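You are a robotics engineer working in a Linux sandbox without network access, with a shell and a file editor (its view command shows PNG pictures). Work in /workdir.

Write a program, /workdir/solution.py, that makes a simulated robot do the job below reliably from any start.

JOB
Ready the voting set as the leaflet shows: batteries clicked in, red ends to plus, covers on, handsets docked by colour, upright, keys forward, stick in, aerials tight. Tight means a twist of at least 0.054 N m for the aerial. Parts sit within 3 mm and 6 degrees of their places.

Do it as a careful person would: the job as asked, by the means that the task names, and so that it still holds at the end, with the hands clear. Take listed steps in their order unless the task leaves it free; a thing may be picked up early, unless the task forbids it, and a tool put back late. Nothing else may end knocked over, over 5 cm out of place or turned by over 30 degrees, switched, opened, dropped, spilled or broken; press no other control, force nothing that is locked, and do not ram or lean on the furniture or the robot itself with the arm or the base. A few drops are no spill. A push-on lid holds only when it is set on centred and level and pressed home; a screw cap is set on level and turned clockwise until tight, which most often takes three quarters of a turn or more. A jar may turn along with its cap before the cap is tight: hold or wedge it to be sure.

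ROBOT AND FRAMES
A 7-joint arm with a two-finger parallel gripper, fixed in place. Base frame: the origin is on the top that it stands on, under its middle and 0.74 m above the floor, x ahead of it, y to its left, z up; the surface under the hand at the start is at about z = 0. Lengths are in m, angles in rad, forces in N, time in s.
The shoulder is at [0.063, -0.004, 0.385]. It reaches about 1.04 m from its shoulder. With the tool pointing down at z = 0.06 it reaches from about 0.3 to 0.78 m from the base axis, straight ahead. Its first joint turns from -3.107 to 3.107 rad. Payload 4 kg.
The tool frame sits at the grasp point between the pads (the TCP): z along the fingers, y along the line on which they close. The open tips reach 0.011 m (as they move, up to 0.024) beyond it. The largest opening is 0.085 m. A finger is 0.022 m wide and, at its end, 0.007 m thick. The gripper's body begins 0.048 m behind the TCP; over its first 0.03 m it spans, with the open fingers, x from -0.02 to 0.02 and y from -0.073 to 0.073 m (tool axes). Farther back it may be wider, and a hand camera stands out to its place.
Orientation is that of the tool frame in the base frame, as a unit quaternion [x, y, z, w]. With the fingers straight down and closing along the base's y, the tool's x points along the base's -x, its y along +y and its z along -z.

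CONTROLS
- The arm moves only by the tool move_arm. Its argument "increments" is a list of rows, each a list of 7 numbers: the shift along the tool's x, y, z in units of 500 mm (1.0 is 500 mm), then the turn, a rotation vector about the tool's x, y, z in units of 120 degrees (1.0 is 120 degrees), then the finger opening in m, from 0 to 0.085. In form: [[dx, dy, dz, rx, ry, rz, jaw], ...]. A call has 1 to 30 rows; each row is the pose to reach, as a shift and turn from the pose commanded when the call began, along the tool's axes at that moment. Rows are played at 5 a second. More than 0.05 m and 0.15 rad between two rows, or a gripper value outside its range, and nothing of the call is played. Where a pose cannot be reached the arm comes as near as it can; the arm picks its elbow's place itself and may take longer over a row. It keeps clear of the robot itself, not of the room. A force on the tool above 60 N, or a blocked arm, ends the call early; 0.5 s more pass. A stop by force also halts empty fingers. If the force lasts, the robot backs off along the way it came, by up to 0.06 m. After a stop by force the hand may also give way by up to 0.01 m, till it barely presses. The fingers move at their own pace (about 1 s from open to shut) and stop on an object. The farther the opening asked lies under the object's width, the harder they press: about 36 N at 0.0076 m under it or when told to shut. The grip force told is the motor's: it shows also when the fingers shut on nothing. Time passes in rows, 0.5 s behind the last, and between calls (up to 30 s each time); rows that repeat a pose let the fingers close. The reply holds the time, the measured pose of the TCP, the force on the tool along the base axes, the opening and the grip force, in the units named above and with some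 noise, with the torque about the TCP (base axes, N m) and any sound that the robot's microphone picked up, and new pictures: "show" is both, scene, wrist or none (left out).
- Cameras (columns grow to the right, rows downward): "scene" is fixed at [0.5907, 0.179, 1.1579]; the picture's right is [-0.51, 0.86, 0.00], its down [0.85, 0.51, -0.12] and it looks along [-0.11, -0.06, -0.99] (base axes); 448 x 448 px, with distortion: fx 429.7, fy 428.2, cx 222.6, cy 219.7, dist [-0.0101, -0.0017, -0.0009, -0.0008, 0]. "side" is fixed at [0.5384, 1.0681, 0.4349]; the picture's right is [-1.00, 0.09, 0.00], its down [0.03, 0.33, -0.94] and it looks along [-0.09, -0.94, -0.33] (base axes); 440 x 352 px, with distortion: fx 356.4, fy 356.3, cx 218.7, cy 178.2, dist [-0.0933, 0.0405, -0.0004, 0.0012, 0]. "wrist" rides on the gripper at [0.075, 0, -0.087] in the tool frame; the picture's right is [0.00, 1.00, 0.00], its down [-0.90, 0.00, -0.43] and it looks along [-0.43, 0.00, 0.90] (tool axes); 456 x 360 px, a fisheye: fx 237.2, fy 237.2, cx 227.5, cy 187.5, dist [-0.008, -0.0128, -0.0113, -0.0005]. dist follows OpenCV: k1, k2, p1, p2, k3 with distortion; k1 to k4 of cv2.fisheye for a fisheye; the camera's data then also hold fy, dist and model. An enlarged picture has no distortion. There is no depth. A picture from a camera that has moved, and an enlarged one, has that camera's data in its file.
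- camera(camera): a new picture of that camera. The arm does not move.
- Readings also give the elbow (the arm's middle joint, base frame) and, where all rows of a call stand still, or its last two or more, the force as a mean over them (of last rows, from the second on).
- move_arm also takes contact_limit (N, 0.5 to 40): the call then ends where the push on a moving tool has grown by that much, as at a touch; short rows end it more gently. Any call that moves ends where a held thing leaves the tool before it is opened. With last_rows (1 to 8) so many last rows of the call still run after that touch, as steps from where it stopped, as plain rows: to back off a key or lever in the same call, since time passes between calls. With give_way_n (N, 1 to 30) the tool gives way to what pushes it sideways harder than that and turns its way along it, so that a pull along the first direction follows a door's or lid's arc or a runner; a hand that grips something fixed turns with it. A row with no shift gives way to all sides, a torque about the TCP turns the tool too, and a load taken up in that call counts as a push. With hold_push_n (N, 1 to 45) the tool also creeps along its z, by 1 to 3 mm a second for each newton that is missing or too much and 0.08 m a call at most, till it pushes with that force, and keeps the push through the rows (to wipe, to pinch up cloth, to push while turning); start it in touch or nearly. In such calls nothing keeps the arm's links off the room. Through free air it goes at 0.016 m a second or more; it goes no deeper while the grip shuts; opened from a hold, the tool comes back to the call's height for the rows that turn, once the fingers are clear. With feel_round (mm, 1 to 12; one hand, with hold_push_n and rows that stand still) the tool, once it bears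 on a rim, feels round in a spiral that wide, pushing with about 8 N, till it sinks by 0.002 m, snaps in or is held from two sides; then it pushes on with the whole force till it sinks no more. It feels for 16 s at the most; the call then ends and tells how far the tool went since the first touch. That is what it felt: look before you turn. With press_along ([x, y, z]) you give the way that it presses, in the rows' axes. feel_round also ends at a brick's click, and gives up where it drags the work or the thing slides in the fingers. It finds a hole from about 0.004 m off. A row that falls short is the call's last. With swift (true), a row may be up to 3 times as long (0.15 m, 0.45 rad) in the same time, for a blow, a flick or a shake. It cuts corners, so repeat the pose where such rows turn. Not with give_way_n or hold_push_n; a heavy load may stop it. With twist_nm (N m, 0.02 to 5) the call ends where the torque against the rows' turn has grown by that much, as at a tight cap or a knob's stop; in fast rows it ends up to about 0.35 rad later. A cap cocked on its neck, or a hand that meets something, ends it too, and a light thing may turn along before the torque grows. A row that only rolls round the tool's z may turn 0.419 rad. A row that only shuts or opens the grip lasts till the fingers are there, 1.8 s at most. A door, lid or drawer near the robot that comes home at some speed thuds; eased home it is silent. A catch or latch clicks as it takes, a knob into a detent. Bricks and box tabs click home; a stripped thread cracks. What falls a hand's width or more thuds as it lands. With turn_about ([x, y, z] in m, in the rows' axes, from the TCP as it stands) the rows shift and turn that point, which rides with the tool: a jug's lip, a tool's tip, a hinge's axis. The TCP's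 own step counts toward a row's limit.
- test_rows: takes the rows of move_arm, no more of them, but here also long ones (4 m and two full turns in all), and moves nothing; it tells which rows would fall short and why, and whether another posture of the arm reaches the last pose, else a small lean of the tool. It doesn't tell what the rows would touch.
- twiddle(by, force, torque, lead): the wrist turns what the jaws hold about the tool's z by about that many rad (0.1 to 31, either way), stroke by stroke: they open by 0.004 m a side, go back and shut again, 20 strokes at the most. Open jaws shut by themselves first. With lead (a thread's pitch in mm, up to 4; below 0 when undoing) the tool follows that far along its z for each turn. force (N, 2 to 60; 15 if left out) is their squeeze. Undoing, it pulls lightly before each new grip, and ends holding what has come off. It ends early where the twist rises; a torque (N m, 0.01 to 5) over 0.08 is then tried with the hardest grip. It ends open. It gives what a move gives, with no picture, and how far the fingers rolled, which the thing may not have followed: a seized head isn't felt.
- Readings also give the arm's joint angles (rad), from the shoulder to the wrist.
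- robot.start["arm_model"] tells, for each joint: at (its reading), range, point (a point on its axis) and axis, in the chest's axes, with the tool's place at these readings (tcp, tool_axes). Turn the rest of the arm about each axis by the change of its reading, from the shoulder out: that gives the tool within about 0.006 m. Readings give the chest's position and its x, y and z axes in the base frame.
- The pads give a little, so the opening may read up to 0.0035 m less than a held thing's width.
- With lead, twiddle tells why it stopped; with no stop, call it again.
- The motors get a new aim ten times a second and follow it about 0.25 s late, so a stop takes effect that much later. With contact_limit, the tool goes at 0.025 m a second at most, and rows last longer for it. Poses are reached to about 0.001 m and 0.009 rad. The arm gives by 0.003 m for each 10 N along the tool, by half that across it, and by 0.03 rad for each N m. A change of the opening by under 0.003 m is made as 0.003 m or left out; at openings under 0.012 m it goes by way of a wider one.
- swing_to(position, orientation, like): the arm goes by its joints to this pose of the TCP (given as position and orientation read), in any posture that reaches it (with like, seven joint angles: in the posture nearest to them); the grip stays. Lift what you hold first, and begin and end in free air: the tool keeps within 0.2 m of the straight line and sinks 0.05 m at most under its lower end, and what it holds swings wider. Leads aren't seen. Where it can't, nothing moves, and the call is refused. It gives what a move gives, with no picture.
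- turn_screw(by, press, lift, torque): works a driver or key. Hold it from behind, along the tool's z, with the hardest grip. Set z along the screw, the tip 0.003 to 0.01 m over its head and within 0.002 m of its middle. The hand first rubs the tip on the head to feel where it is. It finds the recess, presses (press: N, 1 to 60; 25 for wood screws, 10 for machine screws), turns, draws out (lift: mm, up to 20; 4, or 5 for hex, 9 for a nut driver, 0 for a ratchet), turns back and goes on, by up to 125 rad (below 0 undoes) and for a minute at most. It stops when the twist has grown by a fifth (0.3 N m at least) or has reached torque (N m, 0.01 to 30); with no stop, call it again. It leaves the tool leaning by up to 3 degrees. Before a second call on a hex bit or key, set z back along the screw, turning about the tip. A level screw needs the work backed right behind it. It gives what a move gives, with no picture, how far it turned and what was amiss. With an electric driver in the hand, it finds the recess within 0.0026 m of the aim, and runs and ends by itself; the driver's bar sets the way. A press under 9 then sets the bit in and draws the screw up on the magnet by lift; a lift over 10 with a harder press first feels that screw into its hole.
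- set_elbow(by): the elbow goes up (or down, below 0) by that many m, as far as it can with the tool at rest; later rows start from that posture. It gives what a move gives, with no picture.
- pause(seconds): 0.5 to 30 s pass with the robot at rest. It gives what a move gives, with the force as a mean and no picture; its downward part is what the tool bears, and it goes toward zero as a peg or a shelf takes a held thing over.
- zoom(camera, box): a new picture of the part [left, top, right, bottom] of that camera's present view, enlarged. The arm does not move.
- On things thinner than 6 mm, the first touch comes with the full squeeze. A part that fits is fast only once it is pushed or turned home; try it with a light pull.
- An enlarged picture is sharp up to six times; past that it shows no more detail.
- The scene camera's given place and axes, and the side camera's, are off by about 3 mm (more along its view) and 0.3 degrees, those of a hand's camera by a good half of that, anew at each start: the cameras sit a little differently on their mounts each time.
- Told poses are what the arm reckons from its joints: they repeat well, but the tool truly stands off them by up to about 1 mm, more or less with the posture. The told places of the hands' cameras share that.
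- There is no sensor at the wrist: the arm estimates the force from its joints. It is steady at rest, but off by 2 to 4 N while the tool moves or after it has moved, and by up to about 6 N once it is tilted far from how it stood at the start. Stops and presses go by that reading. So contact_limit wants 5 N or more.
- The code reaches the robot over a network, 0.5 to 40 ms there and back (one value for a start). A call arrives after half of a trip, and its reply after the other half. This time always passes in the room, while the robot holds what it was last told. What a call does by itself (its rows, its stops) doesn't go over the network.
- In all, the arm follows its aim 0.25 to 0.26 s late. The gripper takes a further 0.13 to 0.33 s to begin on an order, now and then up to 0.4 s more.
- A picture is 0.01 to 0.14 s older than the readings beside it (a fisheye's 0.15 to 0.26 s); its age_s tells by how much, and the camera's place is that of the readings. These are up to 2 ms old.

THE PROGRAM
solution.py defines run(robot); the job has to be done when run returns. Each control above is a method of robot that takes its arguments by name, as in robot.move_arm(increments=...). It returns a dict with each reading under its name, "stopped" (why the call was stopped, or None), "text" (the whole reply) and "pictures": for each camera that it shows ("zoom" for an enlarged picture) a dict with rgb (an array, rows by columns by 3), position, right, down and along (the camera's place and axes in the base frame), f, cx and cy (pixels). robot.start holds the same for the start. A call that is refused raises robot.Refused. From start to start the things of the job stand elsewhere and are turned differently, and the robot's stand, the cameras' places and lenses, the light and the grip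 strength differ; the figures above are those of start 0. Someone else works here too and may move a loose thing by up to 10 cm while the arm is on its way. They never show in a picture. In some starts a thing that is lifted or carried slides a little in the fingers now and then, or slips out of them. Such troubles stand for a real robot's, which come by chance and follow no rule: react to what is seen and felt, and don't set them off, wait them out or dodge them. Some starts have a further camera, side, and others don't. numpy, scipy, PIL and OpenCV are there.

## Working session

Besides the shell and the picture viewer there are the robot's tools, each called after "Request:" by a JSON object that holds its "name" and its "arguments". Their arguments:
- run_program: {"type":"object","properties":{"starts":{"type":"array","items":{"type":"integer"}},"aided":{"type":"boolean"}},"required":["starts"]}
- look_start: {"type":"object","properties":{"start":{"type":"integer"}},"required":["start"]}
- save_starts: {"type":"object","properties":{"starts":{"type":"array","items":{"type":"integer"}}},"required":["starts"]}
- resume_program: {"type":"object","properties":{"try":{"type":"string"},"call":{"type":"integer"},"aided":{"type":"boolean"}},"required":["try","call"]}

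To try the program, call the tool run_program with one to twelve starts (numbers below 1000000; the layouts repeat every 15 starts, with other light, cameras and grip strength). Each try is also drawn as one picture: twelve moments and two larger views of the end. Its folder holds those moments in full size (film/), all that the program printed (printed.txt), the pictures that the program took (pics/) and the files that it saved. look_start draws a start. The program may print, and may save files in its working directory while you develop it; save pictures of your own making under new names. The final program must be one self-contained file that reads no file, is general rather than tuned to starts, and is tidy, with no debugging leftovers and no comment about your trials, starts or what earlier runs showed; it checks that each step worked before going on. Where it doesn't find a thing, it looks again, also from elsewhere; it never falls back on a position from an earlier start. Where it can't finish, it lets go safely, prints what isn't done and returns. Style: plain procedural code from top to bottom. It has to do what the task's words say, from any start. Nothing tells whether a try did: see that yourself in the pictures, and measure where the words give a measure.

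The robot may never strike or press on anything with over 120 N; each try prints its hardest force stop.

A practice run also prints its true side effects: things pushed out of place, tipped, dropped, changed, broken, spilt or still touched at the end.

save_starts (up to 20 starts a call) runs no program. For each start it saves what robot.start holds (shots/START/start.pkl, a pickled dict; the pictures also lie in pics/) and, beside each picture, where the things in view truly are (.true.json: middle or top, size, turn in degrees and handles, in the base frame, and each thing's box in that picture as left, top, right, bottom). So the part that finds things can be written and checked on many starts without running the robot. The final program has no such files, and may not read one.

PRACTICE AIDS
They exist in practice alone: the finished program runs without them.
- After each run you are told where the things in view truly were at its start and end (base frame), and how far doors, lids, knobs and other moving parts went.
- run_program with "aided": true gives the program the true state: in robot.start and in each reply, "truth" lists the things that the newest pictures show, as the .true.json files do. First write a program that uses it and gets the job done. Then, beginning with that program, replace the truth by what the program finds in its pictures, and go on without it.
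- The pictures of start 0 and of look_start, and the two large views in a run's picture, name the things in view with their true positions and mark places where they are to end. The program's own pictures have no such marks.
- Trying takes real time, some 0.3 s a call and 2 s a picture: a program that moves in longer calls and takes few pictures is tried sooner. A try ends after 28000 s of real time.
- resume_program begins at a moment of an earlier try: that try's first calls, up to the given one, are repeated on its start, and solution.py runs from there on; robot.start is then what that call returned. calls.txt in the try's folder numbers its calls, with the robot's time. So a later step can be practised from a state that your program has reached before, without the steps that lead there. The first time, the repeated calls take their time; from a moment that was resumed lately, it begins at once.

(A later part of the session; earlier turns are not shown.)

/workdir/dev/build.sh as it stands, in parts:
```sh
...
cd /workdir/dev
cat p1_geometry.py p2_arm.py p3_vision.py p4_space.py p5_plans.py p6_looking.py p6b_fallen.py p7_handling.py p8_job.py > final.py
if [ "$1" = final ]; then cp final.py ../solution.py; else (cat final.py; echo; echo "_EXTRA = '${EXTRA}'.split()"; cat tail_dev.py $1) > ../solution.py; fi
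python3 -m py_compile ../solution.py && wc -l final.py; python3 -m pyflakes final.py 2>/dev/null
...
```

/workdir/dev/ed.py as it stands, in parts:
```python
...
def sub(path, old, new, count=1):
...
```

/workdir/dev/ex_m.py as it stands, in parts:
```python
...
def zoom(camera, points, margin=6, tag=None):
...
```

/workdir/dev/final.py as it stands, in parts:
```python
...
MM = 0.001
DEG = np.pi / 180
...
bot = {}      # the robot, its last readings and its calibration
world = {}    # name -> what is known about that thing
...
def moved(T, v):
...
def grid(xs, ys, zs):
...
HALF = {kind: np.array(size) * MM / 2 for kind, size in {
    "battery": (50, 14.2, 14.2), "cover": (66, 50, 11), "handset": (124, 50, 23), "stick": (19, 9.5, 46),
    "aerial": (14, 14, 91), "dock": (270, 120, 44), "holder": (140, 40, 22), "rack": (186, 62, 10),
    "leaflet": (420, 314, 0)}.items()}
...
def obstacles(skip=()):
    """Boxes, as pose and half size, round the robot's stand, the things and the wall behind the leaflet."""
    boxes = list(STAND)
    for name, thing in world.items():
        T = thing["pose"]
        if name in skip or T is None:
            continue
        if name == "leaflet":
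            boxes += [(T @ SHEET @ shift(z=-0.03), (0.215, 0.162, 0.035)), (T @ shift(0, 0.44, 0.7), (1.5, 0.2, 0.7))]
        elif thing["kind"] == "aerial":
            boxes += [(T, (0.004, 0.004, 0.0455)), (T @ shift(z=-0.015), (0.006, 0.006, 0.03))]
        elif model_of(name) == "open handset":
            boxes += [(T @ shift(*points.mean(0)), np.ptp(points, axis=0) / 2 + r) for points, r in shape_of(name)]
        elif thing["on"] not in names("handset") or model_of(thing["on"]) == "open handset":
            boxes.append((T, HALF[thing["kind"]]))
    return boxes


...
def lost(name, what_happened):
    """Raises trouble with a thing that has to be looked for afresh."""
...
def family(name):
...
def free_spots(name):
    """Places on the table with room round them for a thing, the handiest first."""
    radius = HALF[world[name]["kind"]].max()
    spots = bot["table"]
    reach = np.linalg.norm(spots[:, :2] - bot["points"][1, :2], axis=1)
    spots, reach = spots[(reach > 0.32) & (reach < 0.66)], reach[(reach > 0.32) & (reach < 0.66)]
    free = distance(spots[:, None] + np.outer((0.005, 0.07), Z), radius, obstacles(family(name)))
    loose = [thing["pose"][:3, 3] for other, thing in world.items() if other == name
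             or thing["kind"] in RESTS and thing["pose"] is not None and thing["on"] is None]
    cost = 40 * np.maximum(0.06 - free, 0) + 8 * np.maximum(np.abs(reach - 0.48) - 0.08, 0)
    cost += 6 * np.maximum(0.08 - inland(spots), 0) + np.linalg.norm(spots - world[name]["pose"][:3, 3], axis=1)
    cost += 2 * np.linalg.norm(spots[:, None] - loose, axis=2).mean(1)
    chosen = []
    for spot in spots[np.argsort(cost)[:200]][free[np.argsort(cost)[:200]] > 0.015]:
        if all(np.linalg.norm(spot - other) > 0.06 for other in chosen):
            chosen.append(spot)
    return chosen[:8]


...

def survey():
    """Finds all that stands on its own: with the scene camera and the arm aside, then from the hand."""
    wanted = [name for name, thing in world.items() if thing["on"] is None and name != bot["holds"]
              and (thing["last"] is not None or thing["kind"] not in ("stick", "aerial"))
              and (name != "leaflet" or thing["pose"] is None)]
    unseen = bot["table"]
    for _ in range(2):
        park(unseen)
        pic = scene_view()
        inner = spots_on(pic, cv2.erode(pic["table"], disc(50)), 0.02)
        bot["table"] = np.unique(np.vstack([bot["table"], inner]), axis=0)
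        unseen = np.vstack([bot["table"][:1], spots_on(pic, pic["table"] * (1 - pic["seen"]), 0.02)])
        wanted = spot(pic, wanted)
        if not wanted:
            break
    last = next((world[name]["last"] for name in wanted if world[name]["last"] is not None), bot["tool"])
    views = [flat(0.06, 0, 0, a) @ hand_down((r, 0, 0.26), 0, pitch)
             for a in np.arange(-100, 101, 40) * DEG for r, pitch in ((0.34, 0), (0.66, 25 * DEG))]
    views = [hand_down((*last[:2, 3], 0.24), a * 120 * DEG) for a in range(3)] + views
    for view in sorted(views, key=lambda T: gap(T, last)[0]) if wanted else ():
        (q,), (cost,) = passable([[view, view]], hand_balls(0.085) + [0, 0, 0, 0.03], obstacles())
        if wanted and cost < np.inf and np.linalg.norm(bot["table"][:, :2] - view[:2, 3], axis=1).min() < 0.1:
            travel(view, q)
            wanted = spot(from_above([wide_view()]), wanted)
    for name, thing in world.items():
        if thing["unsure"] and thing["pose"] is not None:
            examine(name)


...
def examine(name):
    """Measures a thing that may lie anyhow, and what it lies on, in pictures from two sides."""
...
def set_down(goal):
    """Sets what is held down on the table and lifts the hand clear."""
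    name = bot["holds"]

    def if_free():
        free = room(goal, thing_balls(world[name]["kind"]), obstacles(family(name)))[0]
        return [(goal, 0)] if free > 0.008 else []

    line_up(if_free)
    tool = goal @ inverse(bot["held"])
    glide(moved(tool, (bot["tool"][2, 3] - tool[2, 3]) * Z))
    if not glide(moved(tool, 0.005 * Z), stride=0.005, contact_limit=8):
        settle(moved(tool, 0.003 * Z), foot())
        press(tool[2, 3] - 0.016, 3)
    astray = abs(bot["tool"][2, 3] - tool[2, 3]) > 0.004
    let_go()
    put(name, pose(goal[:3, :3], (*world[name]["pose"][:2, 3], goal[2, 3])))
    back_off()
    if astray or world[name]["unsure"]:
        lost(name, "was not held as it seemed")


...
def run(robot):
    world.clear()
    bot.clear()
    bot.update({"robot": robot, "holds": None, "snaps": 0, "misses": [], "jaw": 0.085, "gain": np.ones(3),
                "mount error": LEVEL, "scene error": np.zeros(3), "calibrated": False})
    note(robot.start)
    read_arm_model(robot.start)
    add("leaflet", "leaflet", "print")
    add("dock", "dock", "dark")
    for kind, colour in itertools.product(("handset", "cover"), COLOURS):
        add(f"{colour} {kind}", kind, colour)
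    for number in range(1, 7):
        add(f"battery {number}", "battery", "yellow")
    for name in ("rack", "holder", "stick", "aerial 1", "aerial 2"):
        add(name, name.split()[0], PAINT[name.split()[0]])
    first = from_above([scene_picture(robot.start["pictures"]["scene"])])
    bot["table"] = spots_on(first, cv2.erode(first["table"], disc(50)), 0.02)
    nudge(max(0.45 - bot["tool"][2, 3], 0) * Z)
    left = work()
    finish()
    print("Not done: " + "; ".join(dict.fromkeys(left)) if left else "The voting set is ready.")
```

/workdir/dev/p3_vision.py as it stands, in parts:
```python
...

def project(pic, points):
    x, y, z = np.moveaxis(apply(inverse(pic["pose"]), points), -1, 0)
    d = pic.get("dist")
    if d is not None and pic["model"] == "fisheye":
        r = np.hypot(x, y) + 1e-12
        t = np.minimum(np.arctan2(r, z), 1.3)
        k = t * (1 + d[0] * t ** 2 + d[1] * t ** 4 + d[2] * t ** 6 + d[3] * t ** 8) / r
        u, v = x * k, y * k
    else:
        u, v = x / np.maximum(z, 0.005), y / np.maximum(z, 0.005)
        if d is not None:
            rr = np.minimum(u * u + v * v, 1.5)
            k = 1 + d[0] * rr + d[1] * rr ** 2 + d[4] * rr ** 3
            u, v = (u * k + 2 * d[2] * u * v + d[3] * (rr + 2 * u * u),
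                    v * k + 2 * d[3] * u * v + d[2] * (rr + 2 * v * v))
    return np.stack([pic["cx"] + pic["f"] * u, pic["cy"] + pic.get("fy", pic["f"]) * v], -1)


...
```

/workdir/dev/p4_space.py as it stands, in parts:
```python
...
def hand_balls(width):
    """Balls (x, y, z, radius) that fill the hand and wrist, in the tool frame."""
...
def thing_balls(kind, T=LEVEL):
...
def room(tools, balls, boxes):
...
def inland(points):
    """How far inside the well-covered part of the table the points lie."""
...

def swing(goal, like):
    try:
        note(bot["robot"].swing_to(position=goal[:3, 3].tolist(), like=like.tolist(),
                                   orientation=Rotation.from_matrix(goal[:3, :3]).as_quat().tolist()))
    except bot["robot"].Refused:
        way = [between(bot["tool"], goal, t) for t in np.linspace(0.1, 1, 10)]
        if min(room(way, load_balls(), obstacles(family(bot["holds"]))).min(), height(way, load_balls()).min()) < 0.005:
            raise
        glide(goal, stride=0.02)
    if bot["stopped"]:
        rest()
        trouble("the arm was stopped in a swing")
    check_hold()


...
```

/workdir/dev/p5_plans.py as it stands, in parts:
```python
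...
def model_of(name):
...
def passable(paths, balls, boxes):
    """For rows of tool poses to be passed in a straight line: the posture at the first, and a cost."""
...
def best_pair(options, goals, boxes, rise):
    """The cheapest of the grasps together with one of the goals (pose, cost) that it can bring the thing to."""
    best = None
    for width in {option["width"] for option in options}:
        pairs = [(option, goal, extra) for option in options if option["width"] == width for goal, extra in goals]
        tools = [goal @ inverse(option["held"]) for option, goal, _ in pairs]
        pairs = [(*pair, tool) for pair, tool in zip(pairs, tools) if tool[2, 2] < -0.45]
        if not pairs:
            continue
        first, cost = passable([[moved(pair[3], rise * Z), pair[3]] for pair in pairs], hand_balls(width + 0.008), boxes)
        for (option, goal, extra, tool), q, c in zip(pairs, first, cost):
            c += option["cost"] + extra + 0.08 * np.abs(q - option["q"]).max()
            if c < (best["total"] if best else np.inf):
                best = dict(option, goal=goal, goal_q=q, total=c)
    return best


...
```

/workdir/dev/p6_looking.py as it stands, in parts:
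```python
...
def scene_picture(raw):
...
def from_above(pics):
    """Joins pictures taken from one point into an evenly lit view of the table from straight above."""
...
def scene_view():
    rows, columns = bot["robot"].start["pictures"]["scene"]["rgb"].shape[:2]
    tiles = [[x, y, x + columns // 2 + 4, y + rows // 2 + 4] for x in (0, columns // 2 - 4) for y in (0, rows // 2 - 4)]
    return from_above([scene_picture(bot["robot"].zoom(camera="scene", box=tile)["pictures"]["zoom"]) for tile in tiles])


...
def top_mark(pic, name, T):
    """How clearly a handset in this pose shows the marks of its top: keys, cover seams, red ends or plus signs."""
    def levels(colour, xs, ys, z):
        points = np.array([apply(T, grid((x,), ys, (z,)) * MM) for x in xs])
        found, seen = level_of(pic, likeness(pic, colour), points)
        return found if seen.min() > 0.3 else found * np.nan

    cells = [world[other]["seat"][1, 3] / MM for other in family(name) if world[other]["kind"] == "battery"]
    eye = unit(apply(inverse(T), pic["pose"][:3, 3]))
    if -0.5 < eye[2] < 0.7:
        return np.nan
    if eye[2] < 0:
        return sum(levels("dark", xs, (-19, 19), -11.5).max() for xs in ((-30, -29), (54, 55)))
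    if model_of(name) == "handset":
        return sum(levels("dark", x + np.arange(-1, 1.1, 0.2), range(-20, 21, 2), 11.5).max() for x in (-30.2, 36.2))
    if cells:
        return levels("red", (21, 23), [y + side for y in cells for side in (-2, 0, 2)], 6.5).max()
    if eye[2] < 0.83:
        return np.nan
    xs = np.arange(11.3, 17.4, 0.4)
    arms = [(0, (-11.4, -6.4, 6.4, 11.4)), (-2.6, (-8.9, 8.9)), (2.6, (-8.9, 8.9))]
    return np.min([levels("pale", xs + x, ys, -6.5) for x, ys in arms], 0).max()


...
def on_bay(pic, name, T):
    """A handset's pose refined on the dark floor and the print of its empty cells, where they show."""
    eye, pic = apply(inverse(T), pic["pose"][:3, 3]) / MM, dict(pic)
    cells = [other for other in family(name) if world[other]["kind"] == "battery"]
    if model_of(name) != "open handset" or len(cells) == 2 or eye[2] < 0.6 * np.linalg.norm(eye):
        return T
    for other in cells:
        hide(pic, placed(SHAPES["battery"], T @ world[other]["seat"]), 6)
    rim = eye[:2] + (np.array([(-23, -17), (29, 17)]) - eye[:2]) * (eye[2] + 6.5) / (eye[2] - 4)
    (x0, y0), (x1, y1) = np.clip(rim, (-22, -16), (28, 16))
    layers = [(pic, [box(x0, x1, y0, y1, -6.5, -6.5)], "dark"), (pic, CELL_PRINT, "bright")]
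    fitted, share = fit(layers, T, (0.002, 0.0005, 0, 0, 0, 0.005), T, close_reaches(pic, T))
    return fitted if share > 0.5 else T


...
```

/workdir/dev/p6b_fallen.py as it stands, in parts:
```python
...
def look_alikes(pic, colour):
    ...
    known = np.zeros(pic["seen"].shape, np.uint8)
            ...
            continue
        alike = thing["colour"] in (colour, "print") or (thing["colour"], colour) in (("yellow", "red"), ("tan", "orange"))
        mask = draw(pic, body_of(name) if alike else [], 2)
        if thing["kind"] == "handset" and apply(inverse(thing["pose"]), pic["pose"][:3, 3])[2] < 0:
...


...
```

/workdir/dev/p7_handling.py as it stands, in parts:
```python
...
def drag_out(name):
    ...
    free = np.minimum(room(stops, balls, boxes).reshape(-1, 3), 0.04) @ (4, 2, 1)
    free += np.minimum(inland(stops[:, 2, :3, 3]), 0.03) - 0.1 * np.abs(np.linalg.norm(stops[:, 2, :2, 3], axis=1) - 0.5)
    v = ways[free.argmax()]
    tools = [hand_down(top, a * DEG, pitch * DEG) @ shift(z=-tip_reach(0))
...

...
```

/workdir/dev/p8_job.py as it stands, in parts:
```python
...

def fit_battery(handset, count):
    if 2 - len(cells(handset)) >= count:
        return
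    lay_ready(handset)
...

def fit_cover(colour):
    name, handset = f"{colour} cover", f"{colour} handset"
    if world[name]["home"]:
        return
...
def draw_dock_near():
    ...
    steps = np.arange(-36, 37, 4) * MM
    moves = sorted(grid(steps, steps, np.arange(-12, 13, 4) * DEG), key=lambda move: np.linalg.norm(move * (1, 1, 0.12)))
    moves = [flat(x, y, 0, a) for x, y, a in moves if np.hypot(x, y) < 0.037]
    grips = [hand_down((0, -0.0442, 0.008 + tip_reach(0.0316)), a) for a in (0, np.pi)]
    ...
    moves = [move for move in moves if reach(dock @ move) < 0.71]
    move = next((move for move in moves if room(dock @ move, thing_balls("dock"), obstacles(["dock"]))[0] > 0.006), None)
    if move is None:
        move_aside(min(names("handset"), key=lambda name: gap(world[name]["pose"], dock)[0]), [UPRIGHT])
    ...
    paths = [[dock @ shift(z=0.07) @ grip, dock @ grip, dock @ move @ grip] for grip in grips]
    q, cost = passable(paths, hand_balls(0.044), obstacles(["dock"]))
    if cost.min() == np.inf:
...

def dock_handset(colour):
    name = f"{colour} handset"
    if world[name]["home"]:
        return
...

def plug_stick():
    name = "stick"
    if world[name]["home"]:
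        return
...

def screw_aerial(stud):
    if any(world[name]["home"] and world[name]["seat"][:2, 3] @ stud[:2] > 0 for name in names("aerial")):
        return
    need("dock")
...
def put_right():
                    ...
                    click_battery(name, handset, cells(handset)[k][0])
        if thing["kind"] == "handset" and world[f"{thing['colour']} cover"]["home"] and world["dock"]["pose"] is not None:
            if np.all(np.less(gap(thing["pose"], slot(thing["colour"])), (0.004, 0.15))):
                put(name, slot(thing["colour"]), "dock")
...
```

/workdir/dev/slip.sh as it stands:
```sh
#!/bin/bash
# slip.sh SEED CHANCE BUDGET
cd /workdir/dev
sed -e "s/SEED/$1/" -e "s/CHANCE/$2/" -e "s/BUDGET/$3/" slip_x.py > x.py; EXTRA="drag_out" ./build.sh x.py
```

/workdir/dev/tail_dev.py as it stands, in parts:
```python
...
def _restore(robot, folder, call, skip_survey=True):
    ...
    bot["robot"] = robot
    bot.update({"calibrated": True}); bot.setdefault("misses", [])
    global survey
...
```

```bash
cd /workdir/dev; grep -E " c(53[1-9]|54[0-9]|55[0-3]) " /workdir/runs/042_start36/all.txt | sed -e 's/ M \[[^]]*\]//' | cut -c1-170; grep -h "passed its limit\|blocked" /workdir/runs/0[34]*/log.txt | cut -c1-60,150-230
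```

```text
734.9 c531 [357.1 48.3 100.4 56.8 -170.4 -1.4] F [0.9, 0.1, 1.3] w 0.014 28.8 q [0.175, 0.646, 0.045, 2.337, -0.255, 0.171, -2.386]
735.9 c532 [357.0 48.7 100.6 56.8 -170.6 -1.4] F [0.8, 0.2, 1.2] w 0.014 29.2 q [0.178, 0.646, 0.047, 2.339, -0.255, 0.169, -2.386]
737.0 c536 [358.8 48.6 100.8 55.6 -164.4 2.3] F [0.4, 0.7, 1.2] w 0.014 29.1 q [0.342, 0.675, 0.194, 2.239, -0.227, 0.354, -2.456]
739.6 c537 [358.0 47.7 51.8 54.9 -164.5 2.4] F [1.2, 0.6, 1.2] w 0.014 29.5 q [0.295, 0.819, 0.133, 2.238, -0.276, 0.208, -2.424]
740.5 c538 [358.7 48.5 50.7 54.7 -164.5 1.6] F [1.4, 0.7, 0.6] w 0.014 29.2 q [0.284, 0.824, 0.126, 2.229, -0.274, 0.215, -2.419]
741.2 c539 [358.7 48.6 49.7 54.7 -164.5 1.6] F [1.2, 0.1, 0.7] w 0.014 28.6 q [0.283, 0.827, 0.124, 2.229, -0.276, 0.213, -2.419]
742.0 c540 [358.6 48.6 48.6 54.7 -164.5 1.6] F [0.9, 0.4, 1.3] w 0.014 29.0 q [0.283, 0.829, 0.122, 2.229, -0.276, 0.209, -2.419]
742.7 c541 [358.6 48.5 47.3 54.7 -164.4 1.7] F [0.3, 0.3, 1.8] w 0.014 29.3 q [0.281, 0.833, 0.122, 2.229, -0.278, 0.206, -2.417]
743.4 c542 [358.7 48.5 47.4 54.7 -164.5 1.6] F [0.4, 0.3, 1.8] w 0.014 28.7 q [0.281, 0.833, 0.122, 2.229, -0.278, 0.206, -2.417]
744.1 c543 [358.9 48.7 45.6 54.7 -164.5 1.6] F [0.7, 0.7, 1.2] w 0.014 29.1 q [0.281, 0.838, 0.12, 2.227, -0.278, 0.202, -2.417]
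744.9 c544 [358.6 48.5 44.6 54.7 -164.4 1.7] F [1.1, 0.5, 1.0] w 0.014 29.2 q [0.279, 0.841, 0.119, 2.227, -0.279, 0.199, -2.416]
746.4 c545 [361.9 51.6 44.4 54.9 -164.5 2.4] F [-0.3, -0.6, 0.4] w 0.014 29.3 q [0.302, 0.843, 0.129, 2.22, -0.284, 0.202, -2.426]
747.7 c546 [361.4 50.4 42.5 57.9 -170.4 -1.3] F [1.2, 0.6, 0.6] w 0.014 29.3 q [0.129, 0.84, -0.024, 2.325, -0.274, -0.021, -2.36]
748.4 c547 [361.2 50.4 41.4 57.9 -170.4 -1.3] F [1.8, -0.4, -0.4] w 0.014 28.8 q [0.129, 0.843, -0.026, 2.325, -0.276, -0.024, -2.36]
749.3 c548 [362.7 50.6 43.3 -57.6 170.0 1.1] F [0.9, 0.7, 7.3] w 0.014 29.1 q [0.124, 0.836, -0.03, 2.328, -0.274, -0.03, -2.358]
750.9 c549 [362.7 50.6 43.3 -57.6 170.0 1.1] F [1.0, 0.7, 7.4] w 0.014 29.2 q [0.124, 0.836, -0.03, 2.328, -0.274, -0.03, -2.358]
752.7 c550 [362.9 50.6 43.3 -57.6 170.0 1.1] F [1.6, 0.6, 1.0] w 0.02 0.0 q [0.126, 0.836, -0.03, 2.328, -0.276, -0.03, -2.358]
753.4 c551 [361.8 50.6 55.9 57.8 -170.5 -0.7] F [0.3, -0.3, 0.3] w 0.02 0.0 q [0.15, 0.794, -0.005, 2.33, -0.284, 0.019, -2.356]
754.8 c552 [361.9 50.6 55.9 57.8 -170.5 -0.7] F [0.2, -0.4, 0.3] w 0.0 35.1 q [0.15, 0.794, -0.003, 2.328, -0.284, 0.019, -2.356]
755.5 c553 [360.9 51.4 54.7 57.8 -170.5 -0.7] F [0.6, -0.5, 0.4] w 0.0 34.1 q [0.152, 0.798, -0.007, 2.33, -0.286, 0.014, -2.358]
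  749.3 c548    !! stopped in row 1: the force on the tool p.7, 7.3] w 0.014
```

```bash
cd /workdir/dev; stat -c '%y %n' /workdir/runs/042_*/log.txt | cut -c12-19,36-; cat > e.py <<'E'
from ed import *
f = 'p6_looking.py'
sub(f, '''def survey():
    """Finds all that stands on its own: with the scene camera and the arm aside, then from the hand."""
''', '''def scan():
    """Looks for all that stands on its own: with the scene camera and the arm aside, then from the hand."""
''')
sub(f, '''    for name, thing in world.items():
        if thing["unsure"] and thing["pose"] is not None:
            examine(name)
''', '''

def survey():
    """Finds the things and examines those that have fallen; looks again for any that is not where it seemed."""
    for _ in range(3):
        scan()
        doubtful = [name for name, thing in world.items() if thing["unsure"] and thing["pose"] is not None]
        for name in doubtful:
            examine(name)
        if all(world[name]["pose"] is not None for name in doubtful):
            return
''')
sub('p5_plans.py', "radius, obstacles(family(name)))\n    loose", "radius, obstacles(family(name)) + bot[\"bumps\"])\n    loose")
sub('p7_handling.py', '''    if astray or world[name]["unsure"]:
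        lost(name, "was not held as it seemed")''', '''    if astray:
        bot["bumps"].append((goal, HALF[world[name]["kind"]]))
    if astray or world[name]["unsure"]:
        lost(name, "did not come to rest as planned")''')
sub('p8_job.py', '''"misses": [], "jaw": 0.085, "gain": np.ones(3),
                "mount error"''', '''"misses": [], "bumps": [], "jaw": 0.085,
                "gain": np.ones(3), "mount error"''')
sub('tail_dev.py', 'bot.setdefault("misses", [])', 'bot.setdefault("misses", []); bot.setdefault("bumps", [])')
E
python3 e.py; ./build.sh; awk 'length > 120 {print FILENAME": "FNR": "length}' p*.py; python3 - <<'E'
import ast, re
src = open('/workdir/dev/final.py').read()
tree = ast.parse(src)
defs = [n.name for n in tree.body if isinstance(n, ast.FunctionDef)] + [t.id for n in tree.body if isinstance(n, ast.Assign) for t in n.targets if isinstance(t, ast.Name)]
print('unused globals', [d for d in defs if len(re.findall(r'\b%s\b' % d, src)) < 2])
for fn in ast.walk(tree):
    if isinstance(fn, ast.FunctionDef):
        st = {n.id for n in ast.walk(fn) if isinstance(n, ast.Name) and isinstance(n.ctx, ast.Store)} | {a.arg for a in fn.args.args}
        ld = {n.id for n in ast.walk(fn) if isinstance(n, ast.Name) and isinstance(n.ctx, ast.Load)}
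        if st - ld - {'_'}: print(fn.name, st - ld - {'_'})
        sh = (st & set(defs))
        if sh: print('shadows', fn.name, sh)
print([n.name for n in tree.body if isinstance(n, ast.FunctionDef) and not ast.get_docstring(n) and n.end_lineno - n.lineno > 9])
E
```

```text
04:55:37 /workdir/runs/042_start32/log.txt
04:57:04 /workdir/runs/042_start33/log.txt
05:03:13 /workdir/runs/042_start36/log.txt
04:54:39 /workdir/runs/042_start38/log.txt
04:56:20 /workdir/runs/042_start39/log.txt
04:58:12 /workdir/runs/042_start43/log.txt
2415 final.py
p5_plans.py: 164: 121
p6_looking.py: 203: 121
p6b_fallen.py: 62: 123
p7_handling.py: 191: 121
p8_job.py: 124: 121
p8_job.py: 129: 121
p8_job.py: 271: 122
unused globals ['run']
shadows strain {'over'}
shadows probes {'rest'}
shadows search {'rest'}
shadows resting {'rest'}
shadows free_spots {'spot'}
shadows plan_aside {'spot'}
shadows top_mark {'cells'}
shadows on_bay {'cells'}
['project', 'swing', 'fit_battery', 'fit_cover', 'dock_handset', 'plug_stick', 'screw_aerial', 'run']
```

```bash
cd /workdir/dev; cat > e.py <<'E'
from ed import *
import re
def body(path, name):
    s = open(path).read()
    return 'def %s(' % name + s.split('def %s(' % name)[1].split('\n\n\n')[0].rstrip('\n') + '\n'
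def rename(path, name, old, new):
    b = body(path, name)
    s = open(path).read()
    open(path, 'w').write(s.replace(b, re.sub(r'(?<![\w"])%s\b(?![\w"(])' % old, new, b)))
rename('p2_arm.py', 'strain', 'over', 'excess')
for n in ('probes', 'search', 'resting'): rename('p3_vision.py', n, 'rest', 'how')
for n in ('free_spots', 'plan_aside'): rename('p5_plans.py', n, 'spot', 'place')
sub('p6_looking.py', '''    cells = [world[other]["seat"][1, 3] / MM for''', '''    filled = [world[other]["seat"][1, 3] / MM for''')
sub('p6_looking.py', '''    if cells:
        return levels("red", (21, 23), [y + side for y in cells for''', '''    if filled:
        return levels("red", (21, 23), [y + side for y in filled for''')
sub('p6_looking.py', '''    cells = [other for other in family(name) if''', '''    batteries = [other for other in family(name) if''')
sub('p6_looking.py', 'len(cells) == 2 or', 'len(batteries) == 2 or')
sub('p6_looking.py', '    for other in cells:', '    for other in batteries:')
sub('p5_plans.py', '''        first, cost = passable([[moved(pair[3], rise * Z), pair[3]] for pair in pairs], hand_balls(width + 0.008), boxes)
''', '''        paths = [[moved(tool, rise * Z), tool] for *_, tool in pairs]
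        first, cost = passable(paths, hand_balls(width + 0.008), boxes)
''')
sub('p6_looking.py', '''    return from_above([scene_picture(bot["robot"].zoom(camera="scene", box=tile)["pictures"]["zoom"]) for tile in tiles])
''', '''    replies = [bot["robot"].zoom(camera="scene", box=tile) for tile in tiles]
    return from_above([scene_picture(reply["pictures"]["zoom"]) for reply in replies])
''')
sub('p6b_fallen.py', '''        alike = thing["colour"] in (colour, "print") or (thing["colour"], colour) in (("yellow", "red"), ("tan", "orange"))
''', '''        alike = thing["colour"] in (colour, "print", {"red": "yellow", "orange": "tan"}.get(colour))
''')
sub('p7_handling.py', '''    free += np.minimum(inland(stops[:, 2, :3, 3]), 0.03) - 0.1 * np.abs(np.linalg.norm(stops[:, 2, :2, 3], axis=1) - 0.5)
''', '''    ends = stops[:, -1, :2, 3]
    free += np.minimum(inland(ends), 0.03) - 0.1 * np.abs(np.linalg.norm(ends, axis=1) - 0.5)
''')
f = 'p8_job.py'
sub(f, '''    moves = sorted(grid(steps, steps, np.arange(-12, 13, 4) * DEG), key=lambda move: np.linalg.norm(move * (1, 1, 0.12)))
''', '''    moves = grid(steps, steps, np.arange(-12, 13, 4) * DEG)
    moves = sorted(moves, key=lambda move: np.linalg.norm(move * (1, 1, 0.12)))
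''')
sub(f, '''    move = next((move for move in moves if room(dock @ move, thing_balls("dock"), obstacles(["dock"]))[0] > 0.006), None)
''', '''    boxes = obstacles(["dock"])
    move = next((move for move in moves if room(dock @ move, thing_balls("dock"), boxes)[0] > 0.006), None)
''')
sub(f, 'passable(paths, hand_balls(0.044), obstacles(["dock"]))', 'passable(paths, hand_balls(0.044), boxes)')
sub(f, '''        if thing["kind"] == "handset" and world[f"{thing['colour']} cover"]["home"] and world["dock"]["pose"] is not None:
''', '''        if model_of(name) == "handset" and thing["top known"] and world["dock"]["pose"] is not None:
''')
sub(f, 'def fit_battery(handset, count):\n', 'def fit_battery(handset, count):\n    """Clicks a battery into a handset, unless it holds that many already."""\n')
sub(f, 'def fit_cover(colour):\n', 'def fit_cover(colour):\n    """Sets a cover on the handset of its colour and presses it home."""\n')
sub(f, 'def dock_handset(colour):\n', 'def dock_handset(colour):\n    """Stands a handset in the slot of its colour."""\n')
sub(f, 'def plug_stick():\n', 'def plug_stick():\n    """Pushes the receiver stick into its port till it clicks."""\n')
sub(f, 'def screw_aerial(stud):\n', 'def screw_aerial(stud):\n    """Screws an aerial onto a stud until the twist rises twice running."""\n')
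sub('p3_vision.py', 'def project(pic, points):\n', 'def project(pic, points):\n    """The pixels at which a picture shows these points."""\n')
sub('p4_space.py', 'def swing(goal, like):\n', 'def swing(goal, like):\n    """Goes to a pose by the joints, or in a straight line if that is refused and the line is free."""\n')
E
python3 e.py; ./build.sh; awk 'length > 120 {print FILENAME": "FNR": "length}' p*.py; grep -n '"""' p3_vision.py p5_plans.py p2_arm.py | grep -E "how\b|place|excess" | cut -c1-170; ./slip.sh 11 0.3 '{"battery":2,"cover":3,"handset":3,"stick":2,"aerial":2}'
```

```text
2427 final.py
p3_vision.py:244:    """The pose, near one of the spots, in which a resting thing suits the picture best, and how well."""
p5_plans.py:200:    """A grasp and a free place at which to set the thing down in one of the given attitudes, handy for a next grip."""
p5_plans.py:216:    """How a thing in this pose rests, apart from its place and heading."""
2427 final.py
```

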